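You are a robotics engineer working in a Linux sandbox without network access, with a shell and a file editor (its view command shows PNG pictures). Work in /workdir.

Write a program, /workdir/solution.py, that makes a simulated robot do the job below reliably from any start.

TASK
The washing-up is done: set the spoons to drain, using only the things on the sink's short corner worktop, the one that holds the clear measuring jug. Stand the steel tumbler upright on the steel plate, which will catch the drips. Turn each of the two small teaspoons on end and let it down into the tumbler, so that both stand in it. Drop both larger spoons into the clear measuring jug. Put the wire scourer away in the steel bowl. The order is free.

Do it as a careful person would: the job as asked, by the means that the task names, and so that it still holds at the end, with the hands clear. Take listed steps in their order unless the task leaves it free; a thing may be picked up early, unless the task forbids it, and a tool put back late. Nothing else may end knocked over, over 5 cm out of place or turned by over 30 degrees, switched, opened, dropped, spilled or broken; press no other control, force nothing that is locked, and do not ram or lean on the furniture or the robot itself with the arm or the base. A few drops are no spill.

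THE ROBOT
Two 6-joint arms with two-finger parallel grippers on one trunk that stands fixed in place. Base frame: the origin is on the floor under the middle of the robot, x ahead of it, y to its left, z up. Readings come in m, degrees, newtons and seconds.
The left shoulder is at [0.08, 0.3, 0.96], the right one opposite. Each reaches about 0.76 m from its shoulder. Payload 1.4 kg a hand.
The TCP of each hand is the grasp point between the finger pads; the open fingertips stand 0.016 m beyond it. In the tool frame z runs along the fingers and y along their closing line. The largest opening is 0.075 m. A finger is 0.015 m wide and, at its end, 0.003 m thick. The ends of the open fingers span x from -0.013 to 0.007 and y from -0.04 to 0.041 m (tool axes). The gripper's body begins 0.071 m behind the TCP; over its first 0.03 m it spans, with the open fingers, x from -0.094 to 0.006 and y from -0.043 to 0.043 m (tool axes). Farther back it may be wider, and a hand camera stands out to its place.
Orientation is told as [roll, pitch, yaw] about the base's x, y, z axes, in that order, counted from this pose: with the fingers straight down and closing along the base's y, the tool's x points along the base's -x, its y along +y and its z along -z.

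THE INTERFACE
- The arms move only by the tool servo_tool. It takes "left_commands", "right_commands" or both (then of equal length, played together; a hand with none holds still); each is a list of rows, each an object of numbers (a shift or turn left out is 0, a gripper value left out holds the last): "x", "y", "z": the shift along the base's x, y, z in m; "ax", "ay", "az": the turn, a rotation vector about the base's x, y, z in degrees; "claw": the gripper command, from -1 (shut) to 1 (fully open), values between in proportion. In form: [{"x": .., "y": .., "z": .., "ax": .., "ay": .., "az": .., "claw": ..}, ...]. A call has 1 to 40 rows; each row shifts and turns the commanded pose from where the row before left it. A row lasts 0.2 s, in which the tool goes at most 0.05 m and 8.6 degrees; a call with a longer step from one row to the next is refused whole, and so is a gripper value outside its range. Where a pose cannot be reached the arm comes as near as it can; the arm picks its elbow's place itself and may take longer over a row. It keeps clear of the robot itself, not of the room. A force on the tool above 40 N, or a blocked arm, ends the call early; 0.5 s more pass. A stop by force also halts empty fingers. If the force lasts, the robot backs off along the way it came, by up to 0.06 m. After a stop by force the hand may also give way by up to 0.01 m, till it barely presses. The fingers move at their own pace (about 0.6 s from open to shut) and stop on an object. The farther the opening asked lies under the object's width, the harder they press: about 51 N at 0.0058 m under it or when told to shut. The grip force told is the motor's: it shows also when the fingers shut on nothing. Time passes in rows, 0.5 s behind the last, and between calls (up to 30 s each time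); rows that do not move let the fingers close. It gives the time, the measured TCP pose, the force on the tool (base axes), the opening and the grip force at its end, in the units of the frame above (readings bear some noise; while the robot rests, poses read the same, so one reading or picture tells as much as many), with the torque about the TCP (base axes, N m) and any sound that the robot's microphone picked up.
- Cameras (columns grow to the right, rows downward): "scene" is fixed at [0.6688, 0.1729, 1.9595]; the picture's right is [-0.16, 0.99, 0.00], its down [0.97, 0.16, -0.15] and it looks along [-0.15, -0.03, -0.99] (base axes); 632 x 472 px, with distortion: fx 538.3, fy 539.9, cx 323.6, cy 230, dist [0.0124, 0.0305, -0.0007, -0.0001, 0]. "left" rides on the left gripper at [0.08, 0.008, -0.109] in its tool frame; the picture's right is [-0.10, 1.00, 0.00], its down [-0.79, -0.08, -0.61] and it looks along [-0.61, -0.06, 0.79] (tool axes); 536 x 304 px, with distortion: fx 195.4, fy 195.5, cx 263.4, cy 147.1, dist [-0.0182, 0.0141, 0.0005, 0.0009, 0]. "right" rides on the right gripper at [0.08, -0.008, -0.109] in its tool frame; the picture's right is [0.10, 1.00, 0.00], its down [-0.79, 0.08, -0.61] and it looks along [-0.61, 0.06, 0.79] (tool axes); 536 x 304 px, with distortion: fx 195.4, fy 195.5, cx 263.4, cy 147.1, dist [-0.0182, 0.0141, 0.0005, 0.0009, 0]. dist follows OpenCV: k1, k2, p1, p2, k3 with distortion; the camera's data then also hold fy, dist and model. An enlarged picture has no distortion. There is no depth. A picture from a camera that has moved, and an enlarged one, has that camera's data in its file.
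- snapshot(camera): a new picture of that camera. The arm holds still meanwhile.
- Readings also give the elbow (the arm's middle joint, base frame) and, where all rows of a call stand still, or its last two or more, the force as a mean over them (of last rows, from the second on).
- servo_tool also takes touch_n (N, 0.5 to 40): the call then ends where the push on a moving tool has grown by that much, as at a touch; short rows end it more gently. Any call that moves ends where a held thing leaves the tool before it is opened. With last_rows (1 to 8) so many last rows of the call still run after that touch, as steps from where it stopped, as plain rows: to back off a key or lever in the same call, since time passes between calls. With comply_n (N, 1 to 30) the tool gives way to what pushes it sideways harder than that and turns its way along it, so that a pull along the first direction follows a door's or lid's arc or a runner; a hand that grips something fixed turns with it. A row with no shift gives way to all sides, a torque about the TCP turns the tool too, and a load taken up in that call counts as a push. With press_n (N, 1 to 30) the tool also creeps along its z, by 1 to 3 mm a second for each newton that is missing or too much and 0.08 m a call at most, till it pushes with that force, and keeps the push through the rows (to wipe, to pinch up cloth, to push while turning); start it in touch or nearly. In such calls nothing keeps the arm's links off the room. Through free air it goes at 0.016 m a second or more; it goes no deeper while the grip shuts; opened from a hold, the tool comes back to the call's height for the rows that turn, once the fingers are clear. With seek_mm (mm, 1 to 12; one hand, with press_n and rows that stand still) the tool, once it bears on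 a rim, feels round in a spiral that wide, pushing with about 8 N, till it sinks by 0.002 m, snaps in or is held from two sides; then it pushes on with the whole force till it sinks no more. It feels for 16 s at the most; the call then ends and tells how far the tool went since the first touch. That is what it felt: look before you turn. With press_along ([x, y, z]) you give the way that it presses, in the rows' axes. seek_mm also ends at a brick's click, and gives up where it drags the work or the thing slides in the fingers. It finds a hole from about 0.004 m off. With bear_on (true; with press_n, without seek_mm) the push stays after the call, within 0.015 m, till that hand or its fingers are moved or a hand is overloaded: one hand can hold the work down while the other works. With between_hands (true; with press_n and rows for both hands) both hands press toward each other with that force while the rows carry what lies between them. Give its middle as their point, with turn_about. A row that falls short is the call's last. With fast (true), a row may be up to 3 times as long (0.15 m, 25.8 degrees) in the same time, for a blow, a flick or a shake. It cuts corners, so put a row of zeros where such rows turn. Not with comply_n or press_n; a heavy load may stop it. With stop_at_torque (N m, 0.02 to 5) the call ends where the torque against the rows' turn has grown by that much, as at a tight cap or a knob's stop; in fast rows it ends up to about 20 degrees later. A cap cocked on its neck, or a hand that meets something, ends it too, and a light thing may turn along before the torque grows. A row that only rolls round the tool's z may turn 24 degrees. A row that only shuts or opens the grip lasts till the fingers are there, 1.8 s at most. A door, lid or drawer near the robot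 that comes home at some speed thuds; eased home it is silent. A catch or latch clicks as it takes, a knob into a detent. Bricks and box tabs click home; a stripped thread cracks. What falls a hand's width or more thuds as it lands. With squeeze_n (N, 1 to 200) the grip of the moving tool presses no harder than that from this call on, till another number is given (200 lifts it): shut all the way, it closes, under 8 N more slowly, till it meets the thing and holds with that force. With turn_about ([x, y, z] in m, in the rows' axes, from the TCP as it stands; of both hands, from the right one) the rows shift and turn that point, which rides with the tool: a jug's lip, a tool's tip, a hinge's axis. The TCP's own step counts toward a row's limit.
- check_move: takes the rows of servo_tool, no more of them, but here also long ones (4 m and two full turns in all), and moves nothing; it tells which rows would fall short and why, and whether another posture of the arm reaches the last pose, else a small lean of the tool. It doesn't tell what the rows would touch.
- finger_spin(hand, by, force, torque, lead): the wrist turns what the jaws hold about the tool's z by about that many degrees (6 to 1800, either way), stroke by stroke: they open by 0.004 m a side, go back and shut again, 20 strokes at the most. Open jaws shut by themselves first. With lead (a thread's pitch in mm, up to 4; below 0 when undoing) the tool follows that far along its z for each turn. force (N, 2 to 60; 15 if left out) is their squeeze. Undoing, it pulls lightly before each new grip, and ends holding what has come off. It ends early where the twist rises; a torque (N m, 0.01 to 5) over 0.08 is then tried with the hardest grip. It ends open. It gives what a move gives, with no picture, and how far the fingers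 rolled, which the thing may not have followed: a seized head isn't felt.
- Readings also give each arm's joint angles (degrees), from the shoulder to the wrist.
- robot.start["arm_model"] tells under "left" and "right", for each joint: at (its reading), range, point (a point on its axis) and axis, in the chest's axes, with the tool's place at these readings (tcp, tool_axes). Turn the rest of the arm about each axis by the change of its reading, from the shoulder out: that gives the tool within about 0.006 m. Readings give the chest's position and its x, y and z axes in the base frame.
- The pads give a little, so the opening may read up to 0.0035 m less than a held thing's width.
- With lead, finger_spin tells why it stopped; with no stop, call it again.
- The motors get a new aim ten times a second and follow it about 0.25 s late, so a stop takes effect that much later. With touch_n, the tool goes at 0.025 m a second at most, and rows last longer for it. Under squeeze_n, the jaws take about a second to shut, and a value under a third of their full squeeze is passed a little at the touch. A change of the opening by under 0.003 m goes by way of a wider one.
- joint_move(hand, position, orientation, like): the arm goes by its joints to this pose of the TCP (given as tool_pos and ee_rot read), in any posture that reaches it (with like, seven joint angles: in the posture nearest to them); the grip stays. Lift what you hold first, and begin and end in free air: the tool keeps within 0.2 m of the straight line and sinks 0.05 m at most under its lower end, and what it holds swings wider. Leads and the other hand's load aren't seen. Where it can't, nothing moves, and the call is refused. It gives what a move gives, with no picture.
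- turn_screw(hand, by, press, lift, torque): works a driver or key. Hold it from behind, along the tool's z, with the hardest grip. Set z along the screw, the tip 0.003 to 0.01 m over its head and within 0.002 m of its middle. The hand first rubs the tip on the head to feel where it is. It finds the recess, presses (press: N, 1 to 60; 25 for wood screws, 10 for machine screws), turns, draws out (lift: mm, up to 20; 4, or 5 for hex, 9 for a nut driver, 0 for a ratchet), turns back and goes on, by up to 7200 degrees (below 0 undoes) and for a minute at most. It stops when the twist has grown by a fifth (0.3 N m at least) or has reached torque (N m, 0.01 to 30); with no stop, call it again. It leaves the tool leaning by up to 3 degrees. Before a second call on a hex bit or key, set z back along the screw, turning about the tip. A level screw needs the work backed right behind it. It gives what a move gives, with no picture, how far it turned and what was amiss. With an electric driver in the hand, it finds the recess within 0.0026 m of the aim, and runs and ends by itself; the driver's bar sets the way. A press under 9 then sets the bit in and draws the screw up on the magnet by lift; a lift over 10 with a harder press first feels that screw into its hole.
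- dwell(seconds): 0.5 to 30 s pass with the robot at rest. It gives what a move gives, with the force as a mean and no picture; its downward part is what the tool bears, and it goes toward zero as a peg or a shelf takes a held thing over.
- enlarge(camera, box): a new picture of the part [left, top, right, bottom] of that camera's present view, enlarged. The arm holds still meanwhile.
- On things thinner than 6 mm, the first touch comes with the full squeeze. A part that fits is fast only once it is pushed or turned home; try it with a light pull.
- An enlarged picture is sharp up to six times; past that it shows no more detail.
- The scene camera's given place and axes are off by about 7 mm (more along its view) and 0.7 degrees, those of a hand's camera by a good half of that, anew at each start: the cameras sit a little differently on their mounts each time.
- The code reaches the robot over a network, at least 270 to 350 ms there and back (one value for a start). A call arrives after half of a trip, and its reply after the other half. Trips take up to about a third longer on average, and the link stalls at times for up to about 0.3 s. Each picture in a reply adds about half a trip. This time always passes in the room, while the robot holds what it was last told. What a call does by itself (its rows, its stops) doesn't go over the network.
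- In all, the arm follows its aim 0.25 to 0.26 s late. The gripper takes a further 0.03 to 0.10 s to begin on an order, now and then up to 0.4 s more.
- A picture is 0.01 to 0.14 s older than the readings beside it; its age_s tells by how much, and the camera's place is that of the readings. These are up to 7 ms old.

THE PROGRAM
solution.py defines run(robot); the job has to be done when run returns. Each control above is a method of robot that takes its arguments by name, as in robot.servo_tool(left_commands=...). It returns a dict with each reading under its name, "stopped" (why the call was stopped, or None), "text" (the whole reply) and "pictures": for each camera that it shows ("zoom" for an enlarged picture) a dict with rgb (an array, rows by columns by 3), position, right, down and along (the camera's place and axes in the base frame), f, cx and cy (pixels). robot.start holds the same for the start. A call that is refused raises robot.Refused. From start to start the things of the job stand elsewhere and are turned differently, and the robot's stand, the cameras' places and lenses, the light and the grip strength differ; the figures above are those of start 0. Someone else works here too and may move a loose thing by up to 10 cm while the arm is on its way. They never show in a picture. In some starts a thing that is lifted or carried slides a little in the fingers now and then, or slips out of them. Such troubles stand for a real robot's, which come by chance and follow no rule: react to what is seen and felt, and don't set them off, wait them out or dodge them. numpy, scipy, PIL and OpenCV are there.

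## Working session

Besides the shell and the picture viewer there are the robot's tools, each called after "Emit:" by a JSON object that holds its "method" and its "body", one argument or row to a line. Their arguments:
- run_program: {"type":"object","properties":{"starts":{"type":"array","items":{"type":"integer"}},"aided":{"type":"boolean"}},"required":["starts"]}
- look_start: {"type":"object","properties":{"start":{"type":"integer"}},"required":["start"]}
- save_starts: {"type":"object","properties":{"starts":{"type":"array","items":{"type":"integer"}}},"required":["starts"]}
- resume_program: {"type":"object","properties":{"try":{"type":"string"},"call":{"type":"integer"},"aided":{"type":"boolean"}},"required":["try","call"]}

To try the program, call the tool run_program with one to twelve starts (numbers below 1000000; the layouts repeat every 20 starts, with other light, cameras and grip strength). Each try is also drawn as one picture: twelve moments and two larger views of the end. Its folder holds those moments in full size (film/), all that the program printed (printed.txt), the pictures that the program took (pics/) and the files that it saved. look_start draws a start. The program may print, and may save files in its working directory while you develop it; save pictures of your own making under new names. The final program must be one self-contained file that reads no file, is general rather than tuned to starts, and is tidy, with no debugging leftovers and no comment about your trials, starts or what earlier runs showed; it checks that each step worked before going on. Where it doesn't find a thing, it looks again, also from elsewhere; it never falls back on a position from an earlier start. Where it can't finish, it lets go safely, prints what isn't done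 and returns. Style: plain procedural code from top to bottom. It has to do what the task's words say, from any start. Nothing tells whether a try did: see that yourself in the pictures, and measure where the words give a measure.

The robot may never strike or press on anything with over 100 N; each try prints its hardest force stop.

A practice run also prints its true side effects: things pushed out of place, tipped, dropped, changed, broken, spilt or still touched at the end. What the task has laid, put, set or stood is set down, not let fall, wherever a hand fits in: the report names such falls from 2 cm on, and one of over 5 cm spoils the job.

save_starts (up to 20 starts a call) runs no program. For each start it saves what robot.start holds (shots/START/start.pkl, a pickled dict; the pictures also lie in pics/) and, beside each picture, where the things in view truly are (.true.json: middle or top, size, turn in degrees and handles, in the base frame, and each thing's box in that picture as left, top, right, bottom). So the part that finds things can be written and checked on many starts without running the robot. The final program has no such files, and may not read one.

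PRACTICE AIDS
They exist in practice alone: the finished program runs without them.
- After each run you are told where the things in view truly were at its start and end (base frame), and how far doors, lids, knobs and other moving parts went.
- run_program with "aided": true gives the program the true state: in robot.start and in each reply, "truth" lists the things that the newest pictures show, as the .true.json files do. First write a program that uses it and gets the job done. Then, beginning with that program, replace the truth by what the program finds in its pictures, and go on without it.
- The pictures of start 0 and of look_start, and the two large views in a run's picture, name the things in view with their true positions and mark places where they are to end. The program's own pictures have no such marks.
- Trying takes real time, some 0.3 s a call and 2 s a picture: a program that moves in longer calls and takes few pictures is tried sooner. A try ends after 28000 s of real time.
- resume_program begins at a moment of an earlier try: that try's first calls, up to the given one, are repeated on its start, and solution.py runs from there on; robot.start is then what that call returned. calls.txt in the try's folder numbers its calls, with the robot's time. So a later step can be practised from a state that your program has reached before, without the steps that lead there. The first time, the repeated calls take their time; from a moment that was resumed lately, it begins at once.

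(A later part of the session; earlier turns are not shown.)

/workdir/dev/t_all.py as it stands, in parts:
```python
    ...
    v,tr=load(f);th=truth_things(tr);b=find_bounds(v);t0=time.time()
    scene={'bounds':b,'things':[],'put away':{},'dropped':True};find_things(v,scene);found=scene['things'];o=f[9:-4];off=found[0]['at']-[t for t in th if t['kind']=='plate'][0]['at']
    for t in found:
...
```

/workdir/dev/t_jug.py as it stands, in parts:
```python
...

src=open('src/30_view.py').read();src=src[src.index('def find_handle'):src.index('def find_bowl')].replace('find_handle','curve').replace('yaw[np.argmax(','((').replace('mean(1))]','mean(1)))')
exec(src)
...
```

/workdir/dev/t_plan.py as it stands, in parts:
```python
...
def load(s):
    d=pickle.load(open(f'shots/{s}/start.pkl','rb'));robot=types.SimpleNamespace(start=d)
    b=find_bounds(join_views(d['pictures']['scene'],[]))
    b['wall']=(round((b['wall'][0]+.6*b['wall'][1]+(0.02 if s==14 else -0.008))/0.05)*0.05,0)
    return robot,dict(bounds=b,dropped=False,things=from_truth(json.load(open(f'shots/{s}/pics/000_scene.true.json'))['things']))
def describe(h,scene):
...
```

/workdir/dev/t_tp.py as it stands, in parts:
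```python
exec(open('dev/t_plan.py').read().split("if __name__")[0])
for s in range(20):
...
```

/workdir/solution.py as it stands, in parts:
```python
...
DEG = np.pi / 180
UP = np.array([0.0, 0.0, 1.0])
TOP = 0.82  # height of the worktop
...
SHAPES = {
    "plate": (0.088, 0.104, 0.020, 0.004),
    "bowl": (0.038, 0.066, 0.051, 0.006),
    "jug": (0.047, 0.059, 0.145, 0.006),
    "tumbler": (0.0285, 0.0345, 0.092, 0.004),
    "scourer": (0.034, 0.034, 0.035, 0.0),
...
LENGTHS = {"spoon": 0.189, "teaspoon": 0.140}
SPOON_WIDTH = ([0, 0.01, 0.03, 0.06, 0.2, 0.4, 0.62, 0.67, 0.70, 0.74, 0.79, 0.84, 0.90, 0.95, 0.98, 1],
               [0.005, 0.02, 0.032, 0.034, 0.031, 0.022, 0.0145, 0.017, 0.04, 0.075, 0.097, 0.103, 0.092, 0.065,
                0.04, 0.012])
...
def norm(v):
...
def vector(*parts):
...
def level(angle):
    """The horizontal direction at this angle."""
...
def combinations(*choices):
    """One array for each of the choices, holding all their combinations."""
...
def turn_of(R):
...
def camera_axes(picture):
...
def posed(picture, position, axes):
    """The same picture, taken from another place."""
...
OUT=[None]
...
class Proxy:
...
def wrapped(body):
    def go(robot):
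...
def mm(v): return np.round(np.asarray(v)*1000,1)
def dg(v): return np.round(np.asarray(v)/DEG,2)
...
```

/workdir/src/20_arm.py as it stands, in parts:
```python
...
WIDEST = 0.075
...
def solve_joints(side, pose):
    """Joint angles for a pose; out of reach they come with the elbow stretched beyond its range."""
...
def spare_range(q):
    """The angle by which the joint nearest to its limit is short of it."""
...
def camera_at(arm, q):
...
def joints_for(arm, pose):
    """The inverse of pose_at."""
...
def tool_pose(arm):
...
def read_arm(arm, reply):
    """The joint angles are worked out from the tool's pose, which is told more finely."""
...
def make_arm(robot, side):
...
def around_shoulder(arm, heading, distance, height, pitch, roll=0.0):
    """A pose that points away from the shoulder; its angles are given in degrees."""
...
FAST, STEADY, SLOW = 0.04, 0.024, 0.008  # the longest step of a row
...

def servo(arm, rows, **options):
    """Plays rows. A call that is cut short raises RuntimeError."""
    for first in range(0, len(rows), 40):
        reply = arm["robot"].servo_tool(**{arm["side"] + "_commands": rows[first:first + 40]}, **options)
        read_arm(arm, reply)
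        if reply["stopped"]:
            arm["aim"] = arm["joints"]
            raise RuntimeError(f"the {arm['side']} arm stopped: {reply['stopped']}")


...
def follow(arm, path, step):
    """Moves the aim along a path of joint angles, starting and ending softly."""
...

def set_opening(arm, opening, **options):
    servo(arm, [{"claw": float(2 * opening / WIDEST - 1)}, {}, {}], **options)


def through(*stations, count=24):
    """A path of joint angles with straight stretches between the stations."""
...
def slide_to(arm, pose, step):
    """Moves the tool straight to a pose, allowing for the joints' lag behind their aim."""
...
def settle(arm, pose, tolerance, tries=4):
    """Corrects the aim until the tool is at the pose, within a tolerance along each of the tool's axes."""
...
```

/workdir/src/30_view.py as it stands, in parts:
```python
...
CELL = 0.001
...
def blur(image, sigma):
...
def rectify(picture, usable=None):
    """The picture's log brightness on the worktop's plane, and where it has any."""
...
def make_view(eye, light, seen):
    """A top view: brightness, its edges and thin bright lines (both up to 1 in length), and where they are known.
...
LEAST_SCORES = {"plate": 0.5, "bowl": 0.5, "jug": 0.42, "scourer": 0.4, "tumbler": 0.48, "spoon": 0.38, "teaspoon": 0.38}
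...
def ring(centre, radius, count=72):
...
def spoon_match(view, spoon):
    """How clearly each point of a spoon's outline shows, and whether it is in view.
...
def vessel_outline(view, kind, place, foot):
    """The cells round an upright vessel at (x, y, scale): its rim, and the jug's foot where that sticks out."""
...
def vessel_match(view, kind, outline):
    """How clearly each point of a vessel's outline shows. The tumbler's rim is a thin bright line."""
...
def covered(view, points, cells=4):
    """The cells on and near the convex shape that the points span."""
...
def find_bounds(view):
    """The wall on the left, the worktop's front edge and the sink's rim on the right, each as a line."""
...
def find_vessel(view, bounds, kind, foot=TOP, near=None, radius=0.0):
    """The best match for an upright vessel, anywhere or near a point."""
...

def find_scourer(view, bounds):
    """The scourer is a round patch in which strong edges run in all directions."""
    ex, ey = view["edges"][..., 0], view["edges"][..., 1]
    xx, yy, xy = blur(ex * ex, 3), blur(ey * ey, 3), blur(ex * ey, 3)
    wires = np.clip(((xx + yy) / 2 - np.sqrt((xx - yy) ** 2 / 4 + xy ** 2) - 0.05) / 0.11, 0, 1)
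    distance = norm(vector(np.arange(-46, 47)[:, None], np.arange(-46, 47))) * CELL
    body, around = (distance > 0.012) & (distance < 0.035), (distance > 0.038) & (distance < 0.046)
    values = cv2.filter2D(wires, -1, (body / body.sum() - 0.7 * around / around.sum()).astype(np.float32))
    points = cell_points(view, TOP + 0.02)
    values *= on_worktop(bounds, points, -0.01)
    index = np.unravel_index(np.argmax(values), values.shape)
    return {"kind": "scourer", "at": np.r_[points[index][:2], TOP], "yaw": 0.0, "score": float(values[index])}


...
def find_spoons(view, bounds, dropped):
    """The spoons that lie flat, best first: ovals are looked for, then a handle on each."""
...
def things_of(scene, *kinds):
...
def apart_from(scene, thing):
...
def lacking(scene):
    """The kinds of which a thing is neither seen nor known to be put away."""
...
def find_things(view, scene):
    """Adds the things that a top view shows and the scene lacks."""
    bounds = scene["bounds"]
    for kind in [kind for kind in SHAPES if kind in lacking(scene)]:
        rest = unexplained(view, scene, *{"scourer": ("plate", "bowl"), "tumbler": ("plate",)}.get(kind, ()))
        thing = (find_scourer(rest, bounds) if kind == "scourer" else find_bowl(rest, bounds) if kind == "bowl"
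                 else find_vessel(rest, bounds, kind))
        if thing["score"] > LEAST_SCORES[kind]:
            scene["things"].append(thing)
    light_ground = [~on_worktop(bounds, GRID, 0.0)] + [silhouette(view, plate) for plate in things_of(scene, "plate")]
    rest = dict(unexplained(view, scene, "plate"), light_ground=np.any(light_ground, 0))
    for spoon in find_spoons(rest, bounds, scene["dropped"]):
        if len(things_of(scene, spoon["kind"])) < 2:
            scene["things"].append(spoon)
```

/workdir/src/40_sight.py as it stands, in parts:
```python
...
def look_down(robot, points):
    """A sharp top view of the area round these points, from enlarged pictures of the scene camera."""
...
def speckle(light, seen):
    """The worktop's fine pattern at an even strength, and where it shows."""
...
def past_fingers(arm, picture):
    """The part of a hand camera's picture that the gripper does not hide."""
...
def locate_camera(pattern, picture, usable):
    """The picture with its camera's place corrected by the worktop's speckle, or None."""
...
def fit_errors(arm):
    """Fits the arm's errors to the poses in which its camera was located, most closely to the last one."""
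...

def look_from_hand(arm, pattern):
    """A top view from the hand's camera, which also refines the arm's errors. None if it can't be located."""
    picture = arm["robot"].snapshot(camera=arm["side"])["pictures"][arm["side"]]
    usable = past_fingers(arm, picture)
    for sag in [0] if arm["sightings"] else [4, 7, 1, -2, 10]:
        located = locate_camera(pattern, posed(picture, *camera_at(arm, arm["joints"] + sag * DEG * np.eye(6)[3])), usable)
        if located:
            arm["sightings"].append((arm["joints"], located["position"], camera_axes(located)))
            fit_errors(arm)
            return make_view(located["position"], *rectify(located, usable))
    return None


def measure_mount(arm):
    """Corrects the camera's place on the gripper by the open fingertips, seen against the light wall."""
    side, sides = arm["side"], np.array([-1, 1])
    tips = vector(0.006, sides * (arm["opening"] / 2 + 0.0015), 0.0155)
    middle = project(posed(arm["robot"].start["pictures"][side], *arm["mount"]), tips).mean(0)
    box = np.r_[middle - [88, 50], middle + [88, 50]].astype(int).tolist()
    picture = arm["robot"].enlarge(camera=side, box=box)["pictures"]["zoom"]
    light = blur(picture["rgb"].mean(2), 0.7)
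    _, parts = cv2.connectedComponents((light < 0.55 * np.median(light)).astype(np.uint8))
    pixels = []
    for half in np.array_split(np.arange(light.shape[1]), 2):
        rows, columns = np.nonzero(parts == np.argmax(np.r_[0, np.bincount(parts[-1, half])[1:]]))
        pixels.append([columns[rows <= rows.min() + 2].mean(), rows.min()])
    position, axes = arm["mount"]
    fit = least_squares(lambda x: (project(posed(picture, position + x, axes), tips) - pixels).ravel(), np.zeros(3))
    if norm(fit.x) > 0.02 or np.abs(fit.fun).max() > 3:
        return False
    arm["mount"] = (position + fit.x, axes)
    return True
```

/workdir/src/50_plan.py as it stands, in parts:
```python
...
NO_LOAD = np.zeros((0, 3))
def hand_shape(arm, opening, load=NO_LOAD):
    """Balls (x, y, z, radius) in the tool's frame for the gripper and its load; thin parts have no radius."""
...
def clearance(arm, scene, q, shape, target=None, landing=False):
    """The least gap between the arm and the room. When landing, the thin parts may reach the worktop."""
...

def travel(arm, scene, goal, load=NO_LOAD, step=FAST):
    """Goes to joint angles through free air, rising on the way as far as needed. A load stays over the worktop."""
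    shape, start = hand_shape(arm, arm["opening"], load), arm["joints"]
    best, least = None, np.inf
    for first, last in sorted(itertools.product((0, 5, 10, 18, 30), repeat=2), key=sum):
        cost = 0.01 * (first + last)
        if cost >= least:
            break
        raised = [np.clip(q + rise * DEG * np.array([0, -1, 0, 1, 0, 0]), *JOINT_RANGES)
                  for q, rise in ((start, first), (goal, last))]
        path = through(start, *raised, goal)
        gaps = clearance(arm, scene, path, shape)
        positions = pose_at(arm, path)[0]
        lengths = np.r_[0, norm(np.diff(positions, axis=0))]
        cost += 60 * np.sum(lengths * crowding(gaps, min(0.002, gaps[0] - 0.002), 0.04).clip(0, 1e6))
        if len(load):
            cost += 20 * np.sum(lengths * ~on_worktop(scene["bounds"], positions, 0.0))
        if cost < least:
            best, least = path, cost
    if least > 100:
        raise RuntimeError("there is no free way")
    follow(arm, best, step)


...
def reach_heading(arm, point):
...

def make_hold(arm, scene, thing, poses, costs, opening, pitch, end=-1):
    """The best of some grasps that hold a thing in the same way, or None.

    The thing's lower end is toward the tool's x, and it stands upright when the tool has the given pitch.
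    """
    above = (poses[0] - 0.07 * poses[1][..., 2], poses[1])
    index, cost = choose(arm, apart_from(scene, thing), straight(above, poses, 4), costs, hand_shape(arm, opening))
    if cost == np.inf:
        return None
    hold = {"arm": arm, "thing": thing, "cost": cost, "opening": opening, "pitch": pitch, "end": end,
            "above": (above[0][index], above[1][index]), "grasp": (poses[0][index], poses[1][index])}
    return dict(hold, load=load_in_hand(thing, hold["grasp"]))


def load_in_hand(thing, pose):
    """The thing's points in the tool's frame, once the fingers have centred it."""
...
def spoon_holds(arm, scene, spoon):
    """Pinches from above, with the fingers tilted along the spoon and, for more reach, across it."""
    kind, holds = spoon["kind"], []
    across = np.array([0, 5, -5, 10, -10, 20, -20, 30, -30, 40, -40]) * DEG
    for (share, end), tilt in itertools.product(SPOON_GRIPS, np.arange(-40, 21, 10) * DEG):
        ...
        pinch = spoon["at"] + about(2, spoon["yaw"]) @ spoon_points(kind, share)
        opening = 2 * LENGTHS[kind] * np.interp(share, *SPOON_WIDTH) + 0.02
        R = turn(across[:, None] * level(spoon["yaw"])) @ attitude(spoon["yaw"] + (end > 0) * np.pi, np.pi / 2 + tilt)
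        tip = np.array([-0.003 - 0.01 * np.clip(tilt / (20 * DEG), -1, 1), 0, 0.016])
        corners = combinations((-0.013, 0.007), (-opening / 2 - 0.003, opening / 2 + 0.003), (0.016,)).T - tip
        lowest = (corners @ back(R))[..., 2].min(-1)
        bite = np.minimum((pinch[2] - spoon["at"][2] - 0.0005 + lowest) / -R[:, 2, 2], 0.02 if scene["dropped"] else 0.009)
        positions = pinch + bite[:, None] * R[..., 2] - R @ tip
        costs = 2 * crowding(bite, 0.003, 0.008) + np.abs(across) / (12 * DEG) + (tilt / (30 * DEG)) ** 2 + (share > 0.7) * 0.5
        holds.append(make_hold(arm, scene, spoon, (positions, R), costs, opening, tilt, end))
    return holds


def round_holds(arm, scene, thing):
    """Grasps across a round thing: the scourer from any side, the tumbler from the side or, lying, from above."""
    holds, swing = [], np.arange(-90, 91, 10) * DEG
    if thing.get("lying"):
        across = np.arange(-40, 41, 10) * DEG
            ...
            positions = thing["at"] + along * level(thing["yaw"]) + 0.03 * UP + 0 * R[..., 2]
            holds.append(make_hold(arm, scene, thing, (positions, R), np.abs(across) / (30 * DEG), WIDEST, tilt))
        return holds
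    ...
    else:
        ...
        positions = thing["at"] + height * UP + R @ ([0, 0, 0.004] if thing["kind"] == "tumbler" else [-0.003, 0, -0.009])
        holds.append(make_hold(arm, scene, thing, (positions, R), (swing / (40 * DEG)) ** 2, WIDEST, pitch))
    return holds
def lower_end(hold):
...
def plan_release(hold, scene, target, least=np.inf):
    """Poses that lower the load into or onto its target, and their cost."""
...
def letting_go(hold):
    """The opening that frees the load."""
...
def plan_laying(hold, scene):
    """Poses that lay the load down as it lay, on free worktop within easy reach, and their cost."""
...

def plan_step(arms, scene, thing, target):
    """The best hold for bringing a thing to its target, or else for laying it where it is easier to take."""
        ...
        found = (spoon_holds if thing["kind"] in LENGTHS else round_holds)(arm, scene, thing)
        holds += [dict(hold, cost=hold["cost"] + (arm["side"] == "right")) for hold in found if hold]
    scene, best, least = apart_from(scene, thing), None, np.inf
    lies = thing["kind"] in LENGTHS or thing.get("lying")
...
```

```bash
cd /workdir && cut -c1-190 runs/009_start2/out.txt | grep -v approach; echo; grep -v approach runs/010_start19/out.txt | cut -c1-190 | sed -n 1,50p
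```

```text
[('plate', array([650.8, 333.9]), 0.9), ('bowl', array([583.7, -16.8]), 0.74), ('jug', array([786.9,  78.5]), 0.69), ('scourer', array([364.8, -38.4]), 0.54), ('tumbler', array([434.6, 377.3
errors 6 [-0.21  0.27 -0.43  2.45 -0.23 -0.82  0.14] [ 1.8 -0.1 -5.6] [ 9.2 -5.4 -6.2]
scourer left cost 0.0/3.4 beta 80 end -1 lever 0.021 False 3.2s
  above seen True  w 0.0749 F [-6.6, 7.3, -2.4] n 26 t 65.8
  closed err [-0.2 -0.2 -0.4] [ 0.01 -0.21  0.03] truth-in-hand [-1.6  7.6  2.2] tilt 0 yaw 94.0 z [0.82, 0.855] w 0.0365 F [-0.5, 0.0, 1.8] n 32 t 76.7
  lifted  w 0.0367 F [2.4, -1.9, -1.1] n 33 t 80.1
  entry err [-0.4 -0.6  0.6] [0.01 0.01 0.06] truth-in-hand [-2.9  6.9  2.2] tilt 24 yaw 106.0 z [0.882, 0.956] w 0.0367 F [-11.7, 6.6, -2.1] n 37 t 86.1
  lower err [-0.8  0.5 -6.4] [0.18 0.73 0.19] w 0.0367 F [9.1, -6.3, 0.4] n 38 t 89.2
  lower err [ 0.2 -0.7  1. ] [0.12 0.17 0.06] w 0.0367 F [14.1, -8.1, 0.8] n 39 t 90.9
  lower err [0.4 0.8 0.2] [-0.17 -0.12  0.1 ] w 0.0367 F [3.0, -2.4, 0.0] n 40 t 92.3
  down err [0.4 0.8 0.2] [-0.17 -0.12  0.1 ] w 0.0367 F [3.0, -2.4, 0.0] n 41 t 92.3
  open  w 0.075 F [7.0, -4.2, 0.7] n 42 t 94.5
tumbler left cost 0.0/0.0 beta 30 end -1 lever 0.053 False 0.2s
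  above seen False  w 0.075 F [-2.9, -1.1, 1.2] n 47 t 103.4
  closed err [ 0.9  0.9 -0. ] [ 0.06 -0.46 -0.02] truth-in-hand [ 9.1  8.5 -2. ] tilt 0 yaw 33.0 z [0.82, 0.912] w 0.0637 F [-2.8, -1.0, 0.9] n 54 t 114.8
  lifted  w 0.0637 F [1.2, 0.9, -4.8] n 55 t 117.8
  entry err [ 0.6 -0.1  1.3] [ 0.13 -0.41 -0.06] truth-in-hand [ 9.  10.2 -2.6] tilt 0 yaw 24.0 z [0.867, 0.959] w 0.0637 F [-8.5, -1.3, -0.9] n 59 t 123.0
  lower err [ 1.5 -0.5  2.7] [ 0.04 -0.11 -0.03] w 0.0637 F [-1.2, -0.1, 1.3] n 60 t 125.7
  lower err [-0.6 -0.3 -2.1] [0.03 0.29 0.07] w 0.0637 F [-0.1, 0.1, 1.0] n 61 t 127.3
  lower err [-0.9 -0.4 -0.2] [-0.21 -0.02 -0.26] w 0.0637 F [-0.1, -0.2, 1.5] n 62 t 128.4
  down err [-0.9 -0.4 -0.2] [-0.21 -0.02 -0.26] w 0.0637 F [-0.1, -0.2, 1.5] n 63 t 128.4
  open  w 0.0748 F [0.3, 0.8, 1.5] n 64 t 130.7
spoon left cost 0.6/1.1 beta -10 end -1 lever 0.160 False 1.7s
  above seen True 0.64 [4.9 0.8 0. ] -1.12 w 0.0748 F [-10.4, 2.9, -3.9] n 69 t 140.2
  closed err [-0.6 -0.   0.4] [ 0.06  0.09 -0.08] truth-in-hand [64.9  8.4 -0.2] tilt 1 yaw -1.0 z [0.82, 0.838] w 0.0386 F [5.1, -1.8, 3.7] n 76 t 152.2
  lifted  w 0.0386 F [10.2, -2.2, -1.1] n 77 t 155.3
MOVED spoon [470. 223. 830.] tilt 177 from [478. 180. 829.] hand 0.17 n 78 t 158.3
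STOP 78 stopped in row 11 (left hand): the held thing left the tool; the commanded pose is now the measured one | clock: 158.3
left_tool_pos: [0.5873, 0.1638, 0.9379]
left_ee_rot: [-3.1, -29.0, -2.5]
left_ft_force: [6.9, -2.6, 1.6]
left_ft_torque: [0.02, 0.08, -0.03]
left_gripper_width: 0.0001
left_gripper_force: 38.9
left_joint angles: [14.4, 47.8, 0.0, 48.8, 54.4, 92.7, 10.5]
left_elbow: [0.2682, 0.2426, 1.13
FAIL the left arm stopped: stopped in row 11 (left hand): the held thing left the tool; the commanded pose is now the measured one
spoon left cost 0.9/1.2 beta -20 end -1 lever 0.164 False 2.1s
  above seen True 0.61 [-1.5 -5.2  0. ] 0.0 w 0.0748 F [-3.8, 3.7, 0.0] n 84 t 171.3
  closed err [-0.2  1.5 -1.6] [0.24 0.12 0.02] truth-in-hand [ 73.1   0.5 -15. ] tilt 0 yaw -99.0 z [0.82, 0.838] w 0.0381 F [-4.0, 4.4, 1.1] n 91 t 183.8
  lifted  w 0.0381 F [4.3, -3.2, -0.5] n 92 t 187.0
  entry err [-0.   1.2  1. ] [-0.17 -0.1  -0.06] truth-in-hand [ 63.9   7.9 -13.5] tilt 87 yaw -16.0 z [0.993, 1.183] w 0.0381 F [8.0, -2.5, 0.3] n 97 t 198.2
  lower err [  2.5  -0.9 -11.3] [0.2  0.94 0.2 ] w 0.0381 F [9.0, -2.4, 0.3] n 98 t 202.7
  lower err [-2.2  0.3 19.7] [-0.6  -1.74 -0.08] w 0.0381 F [0.0, -0.5, 0.9] n 99 t 206.2
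  lower err [-0.8 -0.  -0. ] [-0.08 -0.   -0.13] w 0.0381 F [-6.6, 2.4, 1.7] n 100 t 208.9
  down err [-0.8 -0.  -0. ] [-0.08 -0.   -0.13] w 0.0381 F [-6.6, 2.4, 1.7] n 101 t 208.9
MOVED spoon [793.  87. 905.] tilt 54 from [781.  90. 928.] hand 0.108 n 102 t 211.2
  open  w 0.0712 F [-4.7, 2.2, 1.0] n 102 t 211.2
teaspoon left cost 1.3/1.6 beta -10 end -1 lever 0.119 False 3.1s
  above seen True 0.74 [1.5 3.4 0. ] 0.38 w 0.075 F [1.7, 0.5, 1.4] n 107 t 223.7
MOVED spoon [489. 239. 830.] tilt 177 from [470. 223. 830.] hand 0.032 n 117 t 241.1
  closed err [13.5  2.3  5.3] [ 0.94 -3.29  0.15] truth-in-hand [ 51.1  24.4 -14.2] tilt 69 yaw -5.0 z [0.812, 0.879] w 0.0045 F [-1.1, 0.3, 9.1] n 118 t 241.1
  lifted  w 0.0045 F [9.3, -1.8, -1.9] n 119 t 244.2
  entry err [-1.2 -2.7  2.9] [-0.24  0.23 -0.06] truth-in-hand [ 47.5  25.4 -12.5] tilt 68 yaw -19.0 z [0.962, 1.096] w 0.0045 F [-2.4, -0.3, 0.8] n 122 t 250.3
  lower err [  2.7  -0.3 -11.4] [-0.07  1.14  0.14] w 0.0045 F [1.4, -0.6, 2.6] n 123 t 254.2
MOVED tumbler [656. 332. 870.] tilt 0 from [648. 344. 876.] hand 0.134 n 124 t 256.4
  lower err [-0.9  0.2  0.7] [-0.06 -0.17  0.03] w 0.0045 F [0.5, -0.9, 2.6] n 124 t 256.4
  lower err [ 0.2  0.2 -0.5] [0.04 0.13 0.03] w 0.0045 F [-0.1, -1.1, 1.1] n 125 t 258.1
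  down err [ 0.2  0.2 -0.5] [0.04 0.13 0.03] w 0.0045 F [-0.1, -1.1, 1.1] n 126 t 258.1
MOVED teaspoon [634. 370. 829.] tilt 155 from [651. 360. 919.] hand 0.158 n 127 t 260.6
  open  w 0.0614 F [-1.9, -0.1, 1.5] n 127 t 260.6
teaspoon left cost 0.5/0.8 beta 0 end -1 lever 0.115 False 3.6s
  above seen True 0.80 [2.6 0.  0. ] -1.13 w 0.0751 F [-3.2, -0.6, -0.2] n 132 t 273.3
  closed err [-1.2 -0.4  0.2] [-0.09 -0.03 -0.15] truth-in-hand [43.8 10.2  9.6] tilt 0 yaw -3.0 z [0.82, 0.834] w 0.0276 F [-4.0, -0.1, 2.4] n 139 t 285.6
STOP 140 stopped in row 8 (left hand): the held thing left the tool; the commanded pose is now the measured one | clock: 289.4
left_tool_pos: [0.4469, 0.3026, 0.8713]
left_ee_rot: [0.3, -2.5, -3.0]
left_ft_force: [-0.1, 0.6, 0.0]
left_ft_torque: [0.04, -0.03, 0.04]
left_gripper_width: 0.0001
left_gripper_force: 41.2
left_joint angles: [0.0, 36.1, 0.0, 81.5, 60.0, 90.2, -3.0]
left_elbow: [0.2365, 0.2999, 1.1735]
FAIL the left arm stopped: stopped in row 8 (left hand): the held thing left the tool; the commanded pose is now the measured one

[('plate', array([730.6, 366.3]), 0.92), ('bowl', array([710.6,  22. ]), 0.91), ('jug', array([684.4, 184.9]), 0.62), ('scourer', array([505.1,  47.1]), 0.55), ('tumbler', array([498.4, 500.
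errors 6 [-0.14  1.12 -0.53 -1.06  0.58 -1.98  0.4 ] [ 1.6 -0.7 -6.1] [-7.3 -2.8  0.2]
scourer left cost 0.0/12.0 beta 50 end -1 lever 0.027 False 7.4s
  above seen True  w 0.0747 F [3.5, -0.9, 0.6] n 26 t 70.9
  closed err [ 2.5 -0.6  1.6] [-0.06 -0.25 -0.06] truth-in-hand [ 2.7  2.5 10.8] tilt 2 yaw -98.0 z [0.819, 0.857] w 0.0379 F [-2.0, 1.4, 1.3] n 32 t 81.7
  lifted  w 0.037 F [2.5, -2.4, -2.0] n 33 t 84.6
  entry err [0.4 0.5 0.7] [ 0.03  0.01 -0.02] truth-in-hand [ 1.4  2.8 15. ] tilt 24 yaw -94.0 z [0.883, 0.956] w 0.037 F [-6.7, 2.6, -1.1] n 40 t 94.7
  lower err [-1.7  1.  -9.2] [ 0.56  0.86 -0.13] w 0.037 F [10.9, -4.7, -1.6] n 41 t 97.5
  lower err [-0.   0.3  2.3] [0.41 0.27 0.13] w 0.037 F [7.4, -2.9, -0.4] n 42 t 99.0
  lower err [-1.1 -0.1 -2.8] [ 0.07  0.1  -0.12] w 0.037 F [15.1, -6.4, -1.6] n 43 t 100.3
  lower err [-0.3  0.1  0.1] [-0.18 -0.11  0.01] w 0.037 F [-3.9, 1.5, 1.9] n 44 t 102.1
  down err [-0.3  0.1  0.1] [-0.18 -0.11  0.01] w 0.037 F [-3.9, 1.5, 1.9] n 45 t 102.1
  open  w 0.0749 F [-0.2, -0.1, -0.2] n 46 t 104.9
tumbler left cost 2.3/2.3 beta 25 end -1 lever 0.073 False 0.2s
  above seen False  w 0.0749 F [2.3, -1.0, 0.0] n 51 t 116.0
  closed err [-0.7  0.   0.1] [-0.04  0.26 -0.01] truth-in-hand [23.3 -4.7 14.8] tilt 0 yaw 88.0 z [0.82, 0.912] w 0.0661 F [-2.7, 0.0, 1.9] n 57 t 124.4
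  lifted  w 0.0661 F [3.0, 0.3, -2.6] n 58 t 127.5
  entry err [-0.4  0.1 -2.1] [-0.18  0.27  0.02] truth-in-hand [39.1  3.9 23.7] tilt 3 yaw 12.0 z [0.842, 0.939] w 0.0661 F [4.8, 1.4, 0.9] n 62 t 135.2
  lower err [ 1.1 -0.2  3.8] [-0.08 -0.43 -0.  ] w 0.0661 F [0.1, 0.6, 1.1] n 63 t 137.6
  lower err [2.1 0.  6. ] [ 0.14 -0.92 -0.05] w 0.0661 F [0.1, 1.0, 2.6] n 64 t 139.0
  lower err [2.3 0.4 7.2] [ 0.39 -1.12 -0.21] w 0.0661 F [-5.8, 0.9, 2.6] n 65 t 140.4
  lower err [ 5.6  0.8 18.9] [ 0.63 -3.12 -0.05] w 0.0661 F [2.0, 1.7, 3.8] n 66 t 142.0
  down err [ 6.5  0.8 18. ] [ 0.52 -2.82 -0.03] w 0.0661 F [-0.2, -0.3, 6.7] n 69 t 145.7
  open  w 0.0752 F [0.0, 0.0, 1.8] n 70 t 147.6
spoon left cost 2.9/3.3 beta -20 end -1 lever 0.163 False 9.7s
  above seen True 0.51 [-1.9  0.8  0. ] 0.0 w 0.0752 F [-1.8, 0.2, 0.3] n 75 t 160.1
  closed err [-0.8 -0.8 -0.5] [0.27 0.34 0.18] truth-in-hand [61.5  5.3 -8.1] tilt 1 yaw 0.0 z [0.82, 0.838] w 0.0375 F [-4.0, 1.2, 1.6] n 83 t 173.3
  lifted  w 0.0375 F [3.9, -0.3, -1.1] n 84 t 176.3
  entry err [-1.4  0.7  2.7] [-0.14  0.68 -0.09] truth-in-hand [61.6  7.2 -0.3] tilt 78 yaw -13.0 z [0.998, 1.188] w 0.0375 F [-3.1, 0.6, 0.7] n 87 t 183.3
  lower err [0.2 0.3 0.6] [-0.11 -0.12 -0.1 ] w 0.0375 F [1.9, 1.2, 1.9] n 88 t 187.1
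  lower err [-0.9  0.5 -0.3] [ 0.05 -0.11  0.12] w 0.0375 F [-2.2, 1.1, -0.3] n 89 t 189.8
  lower err [ 0.8 -0.1 -0.4] [0.16 0.3  0.23] w 0.0375 F [-4.1, 0.5, 2.2] n 90 t 192.1
  lower err [-0.6 -0.3 -0.6] [ 0.02 -0.21 -0.19] w 0.0375 F [0.6, 0.2, 2.2] n 91 t 193.5
  down err [-0.6 -0.3 -0.6] [ 0.02 -0.21 -0.19] w 0.0375 F [0.6, 0.2, 2.2] n 92 t 193.5
  open  w 0.0707 F [-0.6, -0.1, 1.4] n 93 t 195.6
spoon left cost 0.5/4.9 beta -20 end 1 lever 0.128 False 8.5s
  above seen True 0.43 [0.4 0.4 0. ] 0.0 w 0.0748 F [-3.4, 1.0, 1.9] n 98 t 210.8
  closed err [ 4.6 -0.3  1.1] [-0.52 -0.68 -0.13] truth-in-hand [33.9  1.6 -2.1] tilt 4 yaw 174.0 z [0.819, 0.839] w 0.0097 F [-0.6, -0.8, 2.2] n 106 t 224.3
  lifted  w 0.0097 F [2.4, -1.0, -1.7] n 107 t 227.5
MOVED spoon [476. 161. 829.] tilt 0 from [487. 151. 829.] hand 0.178 n 108 t 231.2
STOP 108 stopped in row 13 (left hand): the held thing left the tool; the commanded pose is now the measured one | clock: 231.2
left_tool_pos: [0.4408, 0.1759, 1.0029]
left_ee_rot: [0.1, -18.4, -7.4]
left_ft_force: [-2.1, 0.0, -1.1]
left_ft_torque: [-0.02, 0.05, 0.0]
left_gripper_width: 0.0
left_gripper_force: 41.0
left_joint angles: [18.4, 21.8, 0.0, 72.9, 67.3, 93.5, 10.4]
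left_elbow: [0.1741, 0.2639, 1.202]
r
```

```bash
cd /workdir && python3 - <<'EOF'
def sub(path, old, new, count=1):
    s=open(path).read()
    assert s.count(old)>=1, (path, old)
    open(path,'w').write(s.replace(old,new) if count==0 else s.replace(old,new,count))

# arm: refusals become RuntimeError
sub('src/20_arm.py','''    """Plays rows. A call that is cut short raises RuntimeError."""
    for first in range(0, len(rows), 40):
        reply = arm["robot"].servo_tool(**{arm["side"] + "_commands": rows[first:first + 40]}, **options)
        read_arm(arm, reply)
''','''    """Plays rows. A call that is refused or cut short raises RuntimeError."""
    for first in range(0, len(rows), 40):
        try:
            reply = arm["robot"].servo_tool(**{arm["side"] + "_commands": rows[first:first + 40]})
        except arm["robot"].Refused as refusal:
            reply = dict(arm["robot"].dwell(seconds=0.5), stopped=refusal)
        read_arm(arm, reply)
''')
sub('src/20_arm.py','def servo(arm, rows, **options):','def servo(arm, rows):')
sub('src/20_arm.py','''def set_opening(arm, opening, **options):
    servo(arm, [{"claw": float(2 * opening / WIDEST - 1)}, {}, {}], **options)''','''def set_opening(arm, opening):
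    servo(arm, [{"claw": float(2 * opening / WIDEST - 1)}, {}, {}])''')

# view: wires split off, failed list instead of the dropped flag
sub('src/30_view.py','''def find_scourer(view, bounds):
    """The scourer is a round patch in which strong edges run in all directions."""
    ex, ey = view["edges"][..., 0], view["edges"][..., 1]
    xx, yy, xy = blur(ex * ex, 3), blur(ey * ey, 3), blur(ex * ey, 3)
    wires = np.clip(((xx + yy) / 2 - np.sqrt((xx - yy) ** 2 / 4 + xy ** 2) - 0.05) / 0.11, 0, 1)
''','''def wires(view):
    """For each cell, how clearly strong edges run in all directions round it."""
    ex, ey = view["edges"][..., 0], view["edges"][..., 1]
    xx, yy, xy = blur(ex * ex, 3), blur(ey * ey, 3), blur(ex * ey, 3)
    return np.clip(((xx + yy) / 2 - np.sqrt((xx - yy) ** 2 / 4 + xy ** 2) - 0.05) / 0.11, 0, 1)


def find_scourer(view, bounds):
    """The scourer is a round patch of wires."""
''')
sub('src/30_view.py','values = cv2.filter2D(wires, -1,','values = cv2.filter2D(wires(view), -1,')
sub('src/30_view.py','find_spoons(rest, bounds, scene["dropped"])','find_spoons(rest, bounds, bool(scene["failed"]))')
s=open('src/30_view.py').read()
s+='''

def presence(view, thing):
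    """How clearly a thing shows where it is expected. The arm may hide two thirds of a vessel's rim."""
    kind, at = thing["kind"], thing["at"]
    if kind in LENGTHS:
        match, seen = spoon_match(view, thing)
        return (match.sum() + 2) / (seen.sum() + 4)
    if kind == "scourer":
        spot = covered(view, ring(at + 0.025 * UP, 0.022), 0) & view["seen"]
        return (wires(view)[spot].sum() + 100) / (spot.sum() + 200)
    match = vessel_match(view, kind, vessel_outline(view, kind, np.r_[at[:2], thing["scale"]], at[2]))
    return np.convolve(np.tile(match, 2), np.full(32, 1 / 32)).max()


def change_in(view, earlier, vessel):
    """The area in which the vessel looks different than in an earlier view."""
    _, rim, height, _ = SHAPES[vessel["kind"]]
    mouth = covered(view, ring(vessel["at"] + height * UP, rim))
    return np.sum(norm(view["edges"] - earlier["edges"])[mouth] > 0.6) * CELL ** 2
'''
open('src/30_view.py','w').write(s)

# sight
s=open('src/40_sight.py').read()
old=s[s.index('def look_from_hand'):s.index('def measure_mount')]
new='''def look_from_hand(arm, pattern=None):
    """A top view from the hand's camera. Given the worktop's pattern, it also refines the arm's errors."""
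    picture = arm["robot"].snapshot(camera=arm["side"])["pictures"][arm["side"]]
    usable = past_fingers(arm, picture)
    for sag in [] if pattern is None else [0] if arm["sightings"] else [4, 7, 1, -2, 10]:
        located = locate_camera(pattern, posed(picture, *camera_at(arm, arm["joints"] + sag * DEG * np.eye(6)[3])), usable)
        if located:
            arm["sightings"].append((arm["joints"], located["position"], camera_axes(located)))
            fit_errors(arm)
            break
    picture = posed(picture, *camera_at(arm, arm["joints"]))
    return make_view(picture["position"], *rectify(picture, usable))


'''
open('src/40_sight.py','w').write(s.replace(old,new))

# plan
sub('src/50_plan.py','0.02 if scene["dropped"] else 0.009','0.02 if scene["failed"] else 0.009')
sub('src/50_plan.py','''def travel(arm, scene, goal, load=NO_LOAD, step=FAST):''','''def travel(arm, scene, goal, load=NO_LOAD, rises=(0, 5, 10, 18, 30)):''')
sub('src/50_plan.py','itertools.product((0, 5, 10, 18, 30), repeat=2)','itertools.product(rises, repeat=2)')
sub('src/50_plan.py','''    follow(arm, best, step)
''','''    follow(arm, best, STEADY if len(load) else FAST)
''')
sub('src/50_plan.py','''        holds += [dict(hold, cost=hold["cost"] + (arm["side"] == "right")) for hold in found if hold]
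''','''        holds += [dict(hold, cost=hold["cost"] + (arm["side"] == "right") + setbacks(scene, hold)) for hold in found if hold]
''')
sub('src/50_plan.py','''def plan_step(arms, scene, thing, target):''','''def same_place(thing, other):
    return thing["kind"] == other["kind"] and norm(thing["at"] - other["at"]) < 0.005


def setbacks(scene, hold):
    """A cost for the failures with this thing where it is, highest for those with a like grasp."""
    position, R = hold["grasp"]
    return sum(1 + 2 * (norm(position - other["grasp"][0]) < 0.008 and norm(turn_of(R @ other["grasp"][1].T)) < 6 * DEG)
               for other in scene["failed"] if same_place(hold["thing"], other["thing"]))


def plan_step(arms, scene, thing, target):''')
sub('src/50_plan.py','''def make_hold(arm, scene, thing, poses, costs, opening, pitch, end=-1):
    """The best of some grasps that hold a thing in the same way, or None.

    The thing's lower end is toward the tool's x, and it stands upright when the tool has the given pitch.
    """
    above =''','''def make_hold(arm, scene, thing, poses, costs, width, pitch, end=-1):
    """The best of some grasps that hold a thing in the same way, across this width, or None.

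    The thing's lower end is toward the tool's x, and it stands upright when the tool has the given pitch.
    """
    opening = width + 0.02 if thing["kind"] in LENGTHS else WIDEST
    above =''')
sub('src/50_plan.py','"cost": cost, "opening": opening,','"cost": cost, "width": width, "opening": opening,')
sub('src/50_plan.py','''        opening = 2 * LENGTHS[kind] * np.interp(share, *SPOON_WIDTH) + 0.02
''','''        width = 2 * LENGTHS[kind] * np.interp(share, *SPOON_WIDTH)
''')
sub('src/50_plan.py','(-opening / 2 - 0.003, opening / 2 + 0.003), (0.016,))','(-width / 2 - 0.013, width / 2 + 0.013), (0.016,))')
sub('src/50_plan.py','(positions, R), costs, opening, tilt, end))','(positions, R), costs, width, tilt, end))')
sub('src/50_plan.py','np.abs(across) / (30 * DEG), WIDEST, tilt))','np.abs(across) / (30 * DEG), width, tilt))')
sub('src/50_plan.py','(swing / (40 * DEG)) ** 2, WIDEST, pitch))','(swing / (40 * DEG)) ** 2, width, pitch))')
sub('src/50_plan.py','''    holds, swing = [], np.arange(-90, 91, 10) * DEG
''','''    holds, swing, width = [], np.arange(-90, 91, 10) * DEG, 0.066 if thing["kind"] == "tumbler" else 0.038
''')
for f in ('dev/t_plan.py',): sub(f,'dropped=False','failed=[]')
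sub('dev/t_all.py',"'dropped':True","'failed':[1]")
EOF
cat > src/60_job.py <<'EOF'
# ---------------------------------------------------------------- getting to know the worktop

WORKTOP = vector(np.arange(0.22, 0.92, 0.02)[:, None], np.arange(-0.18, 0.66, 0.02), TOP)
TARGETS = {"scourer": "bowl", "tumbler": "plate", "spoon": "jug", "teaspoon": "tumbler"}
# Poses as heading, distance from the shoulder, height, pitch and roll.
PARKING = {"left": (-68, 0.22, 1.03, 75), "right": (-30, 0.22, 1.03, 75)}
FACING_WALL = {"left": [(-10, 0.5, 1.14, 0), (0, 0.5, 1.16, -5)], "right": [(35, 0.5, 1.14, 0), (25, 0.5, 1.16, -5)]}
OVERLOOKS = {"left": [(-25, 0.6, 1.06, 45, 90), (-10, 0.63, 1.07, 30, -90), (-10, 0.45, 1.0, 60, -40),
                      (-30, 0.42, 0.99, 75, 90), (-20, 0.36, 0.98, 45, 0), (-5, 0.36, 0.99, 85, 0)],
             "right": [(25, 0.62, 1.07, 40, 90), (30, 0.55, 1.03, 55, 0), (35, 0.42, 0.99, 75, -60), (30, 0.45, 0.99, 70, 40)]}


def attempt(action, *arguments):
    """Whether an action went through; if not, the reason is printed."""
    try:
        action(*arguments)
    except RuntimeError as trouble:
        print(f"{action.__name__}: {trouble}")
        return False
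    return True


def parked(arm):
    return solve_joints(arm["side"], around_shoulder(arm, *PARKING[arm["side"]]))


def clear_the_view(arm):
    """Raises the hand from where it starts and draws it back from the worktop."""
    position, R = tool_pose(arm)
    follow(arm, through(arm["aim"], joints_for(arm, (position + 0.08 * UP, R)), parked(arm)), FAST)


def park(arm, scene):
    """Draws the hand back from the worktop, high over things whose places may have changed."""
    for rises in ((10, 18, 30), (18, 30), (0, 5)):
        if attempt(travel, arm, scene, parked(arm), NO_LOAD, rises):
            break


def calibrated(arm):
    return len(arm["sightings"]) >= 3


def look_around(arm, scene):
    """Looks with the hand's camera from many poses, to calibrate the arm and to find what the scene lacks."""
    for place in [] if arm["sightings"] else FACING_WALL[arm["side"]]:
        travel(arm, scene, joints_for(arm, around_shoulder(arm, *place)))
        if measure_mount(arm):
            break
    for place in OVERLOOKS[arm["side"]]:
        goal = joints_for(arm, around_shoulder(arm, *place))
        if clearance(arm, scene, goal, hand_shape(arm, WIDEST)) > 0.025 and attempt(travel, arm, scene, goal):
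            view = look_from_hand(arm, scene["pattern"])
            if arm["sightings"] and lacking(scene):
                find_things(view, scene)


def at_target(scene, thing):
    return thing["kind"] not in LENGTHS and any(norm((thing["at"] - target["at"])[:2]) < 0.055
                                                for target in things_of(scene, TARGETS[thing["kind"]]))


def survey(robot, before):
    """The scene as it is now. A spoon counts as put away when it lies nowhere and its vessel looks different."""
    view = look_down(robot, WORKTOP)
    scene = dict(before, view=view, things=[], pattern=speckle(view["light"], view["seen"])[0],
                 bounds=before["bounds"] or find_bounds(view))
    for old in things_of(before, *TARGETS.values()):
        vessel = find_vessel(view, scene["bounds"], old["kind"], old["at"][2], old["at"], 0.015)
        if vessel["score"] > 0.8 * LEAST_SCORES[old["kind"]]:
            scene["things"].append(vessel)
    find_things(view, scene)
    for tumbler in things_of(scene, "tumbler"):
        tumbler["at"][2] = TOP + SHAPES["plate"][3] * at_target(scene, tumbler)
    for kind in LENGTHS:
        lying, count = len(things_of(scene, kind)), scene["put away"][kind]
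        for vessel in things_of(scene, TARGETS[kind]):
            vessel["spoons"] = lying < 2
            count += lying < len(things_of(before, kind)) and change_in(view, before["view"], vessel) > 60e-6
        scene["put away"][kind] = min(count, 2 - lying)
    return scene


# ---------------------------------------------------------------- taking and putting

# The stops on the way to a grasp: the distance left, the step, and the tolerance along the tool's axes.
APPROACH = ((0.05, STEADY, 0.004), (0.035, SLOW, (0.004, 0.001, 0.01)), (0.012, SLOW, (0.004, 0.0015, 0.01)),
            (0, SLOW, (0.004, 0.003, 0.0012)))


def check_place(arm, scene, thing, view=None):
    """Raises RuntimeError if a thing no longer shows where it was.

    If it was missed there before and then found again, it is only hard to see past the hand.
    """
    if thing["kind"] in TARGETS.values():
        view = look_down(arm["robot"], thing["at"])
    if presence(view or look_from_hand(arm), thing) < 0.3 and not any(same_place(thing, other) for other in scene["missed"]):
        scene["missed"].append(thing)
        raise RuntimeError(f"the {thing['kind']} no longer shows where it was")


def loaded(hold):
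    return "lifted" in hold and 0.002 < hold["arm"]["opening"] < hold["opening"] - 0.003


def take(hold, scene):
    """Approaches the thing while watching it, grips it and lifts it."""
    arm, thing = hold["arm"], hold["thing"]
    travel(arm, scene, joints_for(arm, hold["above"]))
    set_opening(arm, hold["opening"])
    view = look_from_hand(arm, scene["pattern"])
    position, R = hold["grasp"]
    for short, step, tolerance in APPROACH:
        check_place(arm, scene, thing, view)
        pose, view = (position - short * R[:, 2], R), None
        slide_to(arm, pose, step)
        settle(arm, pose, tolerance)
        if norm(tool_pose(arm)[0] - pose[0]) > 0.012:
            raise RuntimeError("something is in the fingers' way")
    set_opening(arm, 0)
    if abs(arm["opening"] - hold["width"]) > 0.002 + 0.15 * hold["width"]:
        raise RuntimeError(f"the fingers did not close on the {thing['kind']} as meant")
    position, R = hold["gripped"] = tool_pose(arm)
    hold["load"] = load_in_hand(thing, hold["gripped"])
    hold["lifted"] = (position + 0.035 * UP - 0.012 * level(reach_heading(arm, position)), R)
    slide_to(arm, hold["lifted"], SLOW)


def lower(arm, poses):
    """Lowers the load through poses until it is at the last one or stands on something."""
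    for pose in poses:
        slide_to(arm, pose, SLOW)
        settle(arm, pose, 0.002 if pose is poses[-1] else 0.008, 2)
        if tool_pose(arm)[0][2] > pose[0][2] + 0.008:
            follow(arm, arm["joints"], SLOW)
            break
    if tool_pose(arm)[0][2] > poses[-1][0][2] + 0.04:
        raise RuntimeError("the load does not go down")


def put(hold, scene):
    """Carries the load to its target, or to a free place, lowers it and lets go."""
    arm, target = hold["arm"], hold["target"]
    (positions, R), cost = plan_release(hold, scene, target) if target else plan_laying(hold, scene)
    if cost == np.inf:
        raise RuntimeError("the load can't be put down as it is held")
    poses = list(zip(positions, R))
    travel(arm, scene, joints_for(arm, poses[0]), hold["load"])
    hold["entry"] = poses[0]
    settle(arm, poses[0], 0.003)
    if target:
        check_place(arm, scene, target)
    lower(arm, poses[2:-1:2] + [(positions[-1] + 0.012 * UP, R[-1]), poses[-1]])
    if target:
        check_place(arm, scene, target)
    if not loaded(hold):
        raise RuntimeError("the load has left the fingers")
    hold["thing"]["at"] = positions[-1] + R[-1] @ (hold["load"][0] * [1, 0, 1])
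    set_opening(arm, letting_go(hold))


def put_back(hold, scene):
    """Lowers the load to where it was taken."""
    arm = hold["arm"]
    if "entry" in hold:
        slide_to(arm, hold.pop("entry"), SLOW)
    if norm(tool_pose(arm)[0] - hold["lifted"][0]) > 0.045:
        travel(arm, scene, joints_for(arm, hold["lifted"]), hold["load"], (18, 30))
    lower(arm, [hold["lifted"], (hold["gripped"][0] + 0.001 * UP, hold["gripped"][1])])


def withdraw(hold):
    """Opens the fingers and draws them back along themselves, and upward."""
    arm = hold["arm"]
    if arm["opening"] < hold["opening"] - 0.003:
        set_opening(arm, hold["opening"])
    position, R = tool_pose(arm)
    behind, rise = combinations((0.06, 0.04, 0.02, 0), (0.01, 0.03, 0.06))
    ends = position - behind[:, None] * R[:, 2] + rise[:, None] * UP
    costs = np.abs(behind - 0.06) * 50 + rise * 10 + np.where(spare_range(joints_for(arm, (ends, R[None]))) < -3 * DEG, 9, 0)
    slide_to(arm, (ends[np.argmin(costs)], R), 1.5 * SLOW)
    set_opening(arm, WIDEST)


def carry_out(hold, scene):
    """Moves one thing. After any trouble it is put back, if it is still held, and the hand comes free."""
    rest = apart_from(scene, hold["thing"])
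    if not (attempt(take, hold, scene) and attempt(put, hold, rest)):
        scene["failed"].append(hold)
        for _ in range(3):
            if not loaded(hold) or attempt(put_back, hold, rest):
                break
    for _ in range(3):
        if attempt(withdraw, hold):
            break


# ---------------------------------------------------------------- the job

def pending(scene):
    return [thing for kind in TARGETS for thing in things_of(scene, kind) if not at_target(scene, thing)]


def next_hold(arms, scene):
    """The first thing that is easy to take, or else the easiest. The teaspoons wait for the tumbler."""
    things, best, least = pending(scene), None, np.inf
    for thing in things:
        waits = thing["kind"] == "teaspoon" and any(other["kind"] == "tumbler" for other in things)
        for target in things_of(scene, TARGETS[thing["kind"]]) if 20 * waits < least else []:
            hold = plan_step(arms if thing["kind"] == "scourer" else arms[:1], scene, thing, target)
            if hold and hold["target"] and hold["cost"] < 3 and not waits:
                return hold
            if hold and hold["total"] + 20 * waits < least:
                best, least = hold, hold["total"] + 20 * waits
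    return best


def run(robot):
    arms = [make_arm(robot, side) for side in ("left", "right")]
    for arm in arms:
        attempt(clear_the_view, arm)
    scene = survey(robot, {"bounds": None, "things": [], "put away": dict.fromkeys(LENGTHS, 0), "failed": [], "missed": []})
    for _ in range(20):
        if lacking(scene) or not calibrated(arms[0]):
            attempt(look_around, arms[0], scene)
            park(arms[0], scene)
        hold = next_hold(arms, scene)
        if not hold:
            break
        if calibrated(hold["arm"]):
            carry_out(hold, scene)
        else:
            attempt(look_around, hold["arm"], scene)
        park(hold["arm"], scene)
        scene = survey(robot, scene)
    for thing in pending(scene):
        print(f"Not done: the {thing['kind']} has not been brought to the {TARGETS[thing['kind']]}.")
    for kind in lacking(scene):
        print(f"Not done: a {kind} could not be found.")
    if not pending(scene) and not lacking(scene):
        print("The job is done.")
EOF
cat > dev/e6.py <<'EOF'
def _wrap(name,after=None,before=None):
    f=globals()[name]
    def g(*a,**k):
        if before: before(*a,**k)
        r=f(*a,**k)
        if after: after(r,*a,**k)
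        return r
    g.__name__=name;globals()[name]=g
ST={}
def _n(): return f"n{ST['robot'].n} t{ST['robot'].last['clock']}"
def _print(*a): say('PRINT',*a,_n());_builtin_print(*a)
_builtin_print=print
def say(*a): _builtin_print(*a,file=OUT[0],flush=True)
print=_print
def _pres(r,view,thing):
    x=''
    if thing['kind'] in LENGTHS: x=f" seen {spoon_match(view,thing)[1].sum():.0f}"
    say(f"   presence {thing['kind']} {r:.2f}{x}",_n())
_wrap('presence',_pres)
_wrap('change_in',lambda r,v,e,ves: say(f"   change {ves['kind']} {r*1e6:.0f}"))
def _survey(r,robot,before):
    say('SURVEY',' '.join(f"{t['kind'][:3]}{np.round(t['at'][:2]*1000).astype(int).tolist()}{t['score']:.2f}"+'d'*bool(t.get('face_down')) for t in r['things']),r['put away'],_n())
    if 'view' in before: say('   changes',[(t['kind'],round(1e6*_change(r['view'],before['view'],t))) for t in things_of(r,'jug','tumbler')])
_change=lambda v,e,ves: np.sum(norm(v["edges"]-e["edges"])[covered(v,ring(ves["at"]+SHAPES[ves['kind']][2]*UP,SHAPES[ves['kind']][1]))]>0.6)*1e-6
_wrap('survey',_survey)
_wrap('look_around',lambda r,arm,scene: say('LOOKED',arm['side'],len(arm['sightings']),dg(arm['errors'][:7]),[t['kind'] for t in scene['things']],_n()))
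def _co(h,scene):
    ST['robot'].busy=h['thing']['kind']
    say('HOLD',h['thing']['kind'],h['arm']['side'],f"cost {h['cost']:.1f}/{h['total']:.1f} beta {h['pitch']/DEG:.0f} end {h['end']} lever {norm(lower_end(h)):.3f} width {h['width']:.4f}",'RELAY'*(h['target'] is None),_n())
_wrap('carry_out',None,_co)
_wrap('settle',lambda r,arm,pose,*a: say('   settle',mm((tool_pose(arm)[0]-pose[0])@pose[1]),'dz',mm(tool_pose(arm)[0][2]-pose[0][2]),'w',arm['opening'],'F',ST['robot'].last[arm['side']+'_ft_force'],_n()))
_wrap('set_opening',lambda r,arm,o: say('   opening',round(o,4),'->',arm['opening'],_n()))
_run=run
def body(robot):
    ST['robot']=robot;_run(robot)
run=wrapped(body)
EOF
python3 dev/build.py wrap e6 && python3 -c "
import ast;ast.parse(open('solution.py').read())" && python3 dev/t_plan.py 1
```

```text
1 sco l c0.0/1.5 b60 p56 f5 | tum l c1.0/1.0 b30 p30 f0 s4 | spo l c0.6/0.9 b-10 e-1 l16 g0 p-4 f6 | spo l c0.7/2.1 b-10 e1 l14 g0 p8 f20 | tea l c1.1/1.7 b0 e1 l10 g0 p12 f6 | tea l c0.5/0.8 b0 e-1 l12 g0 p12 f6 16s
```

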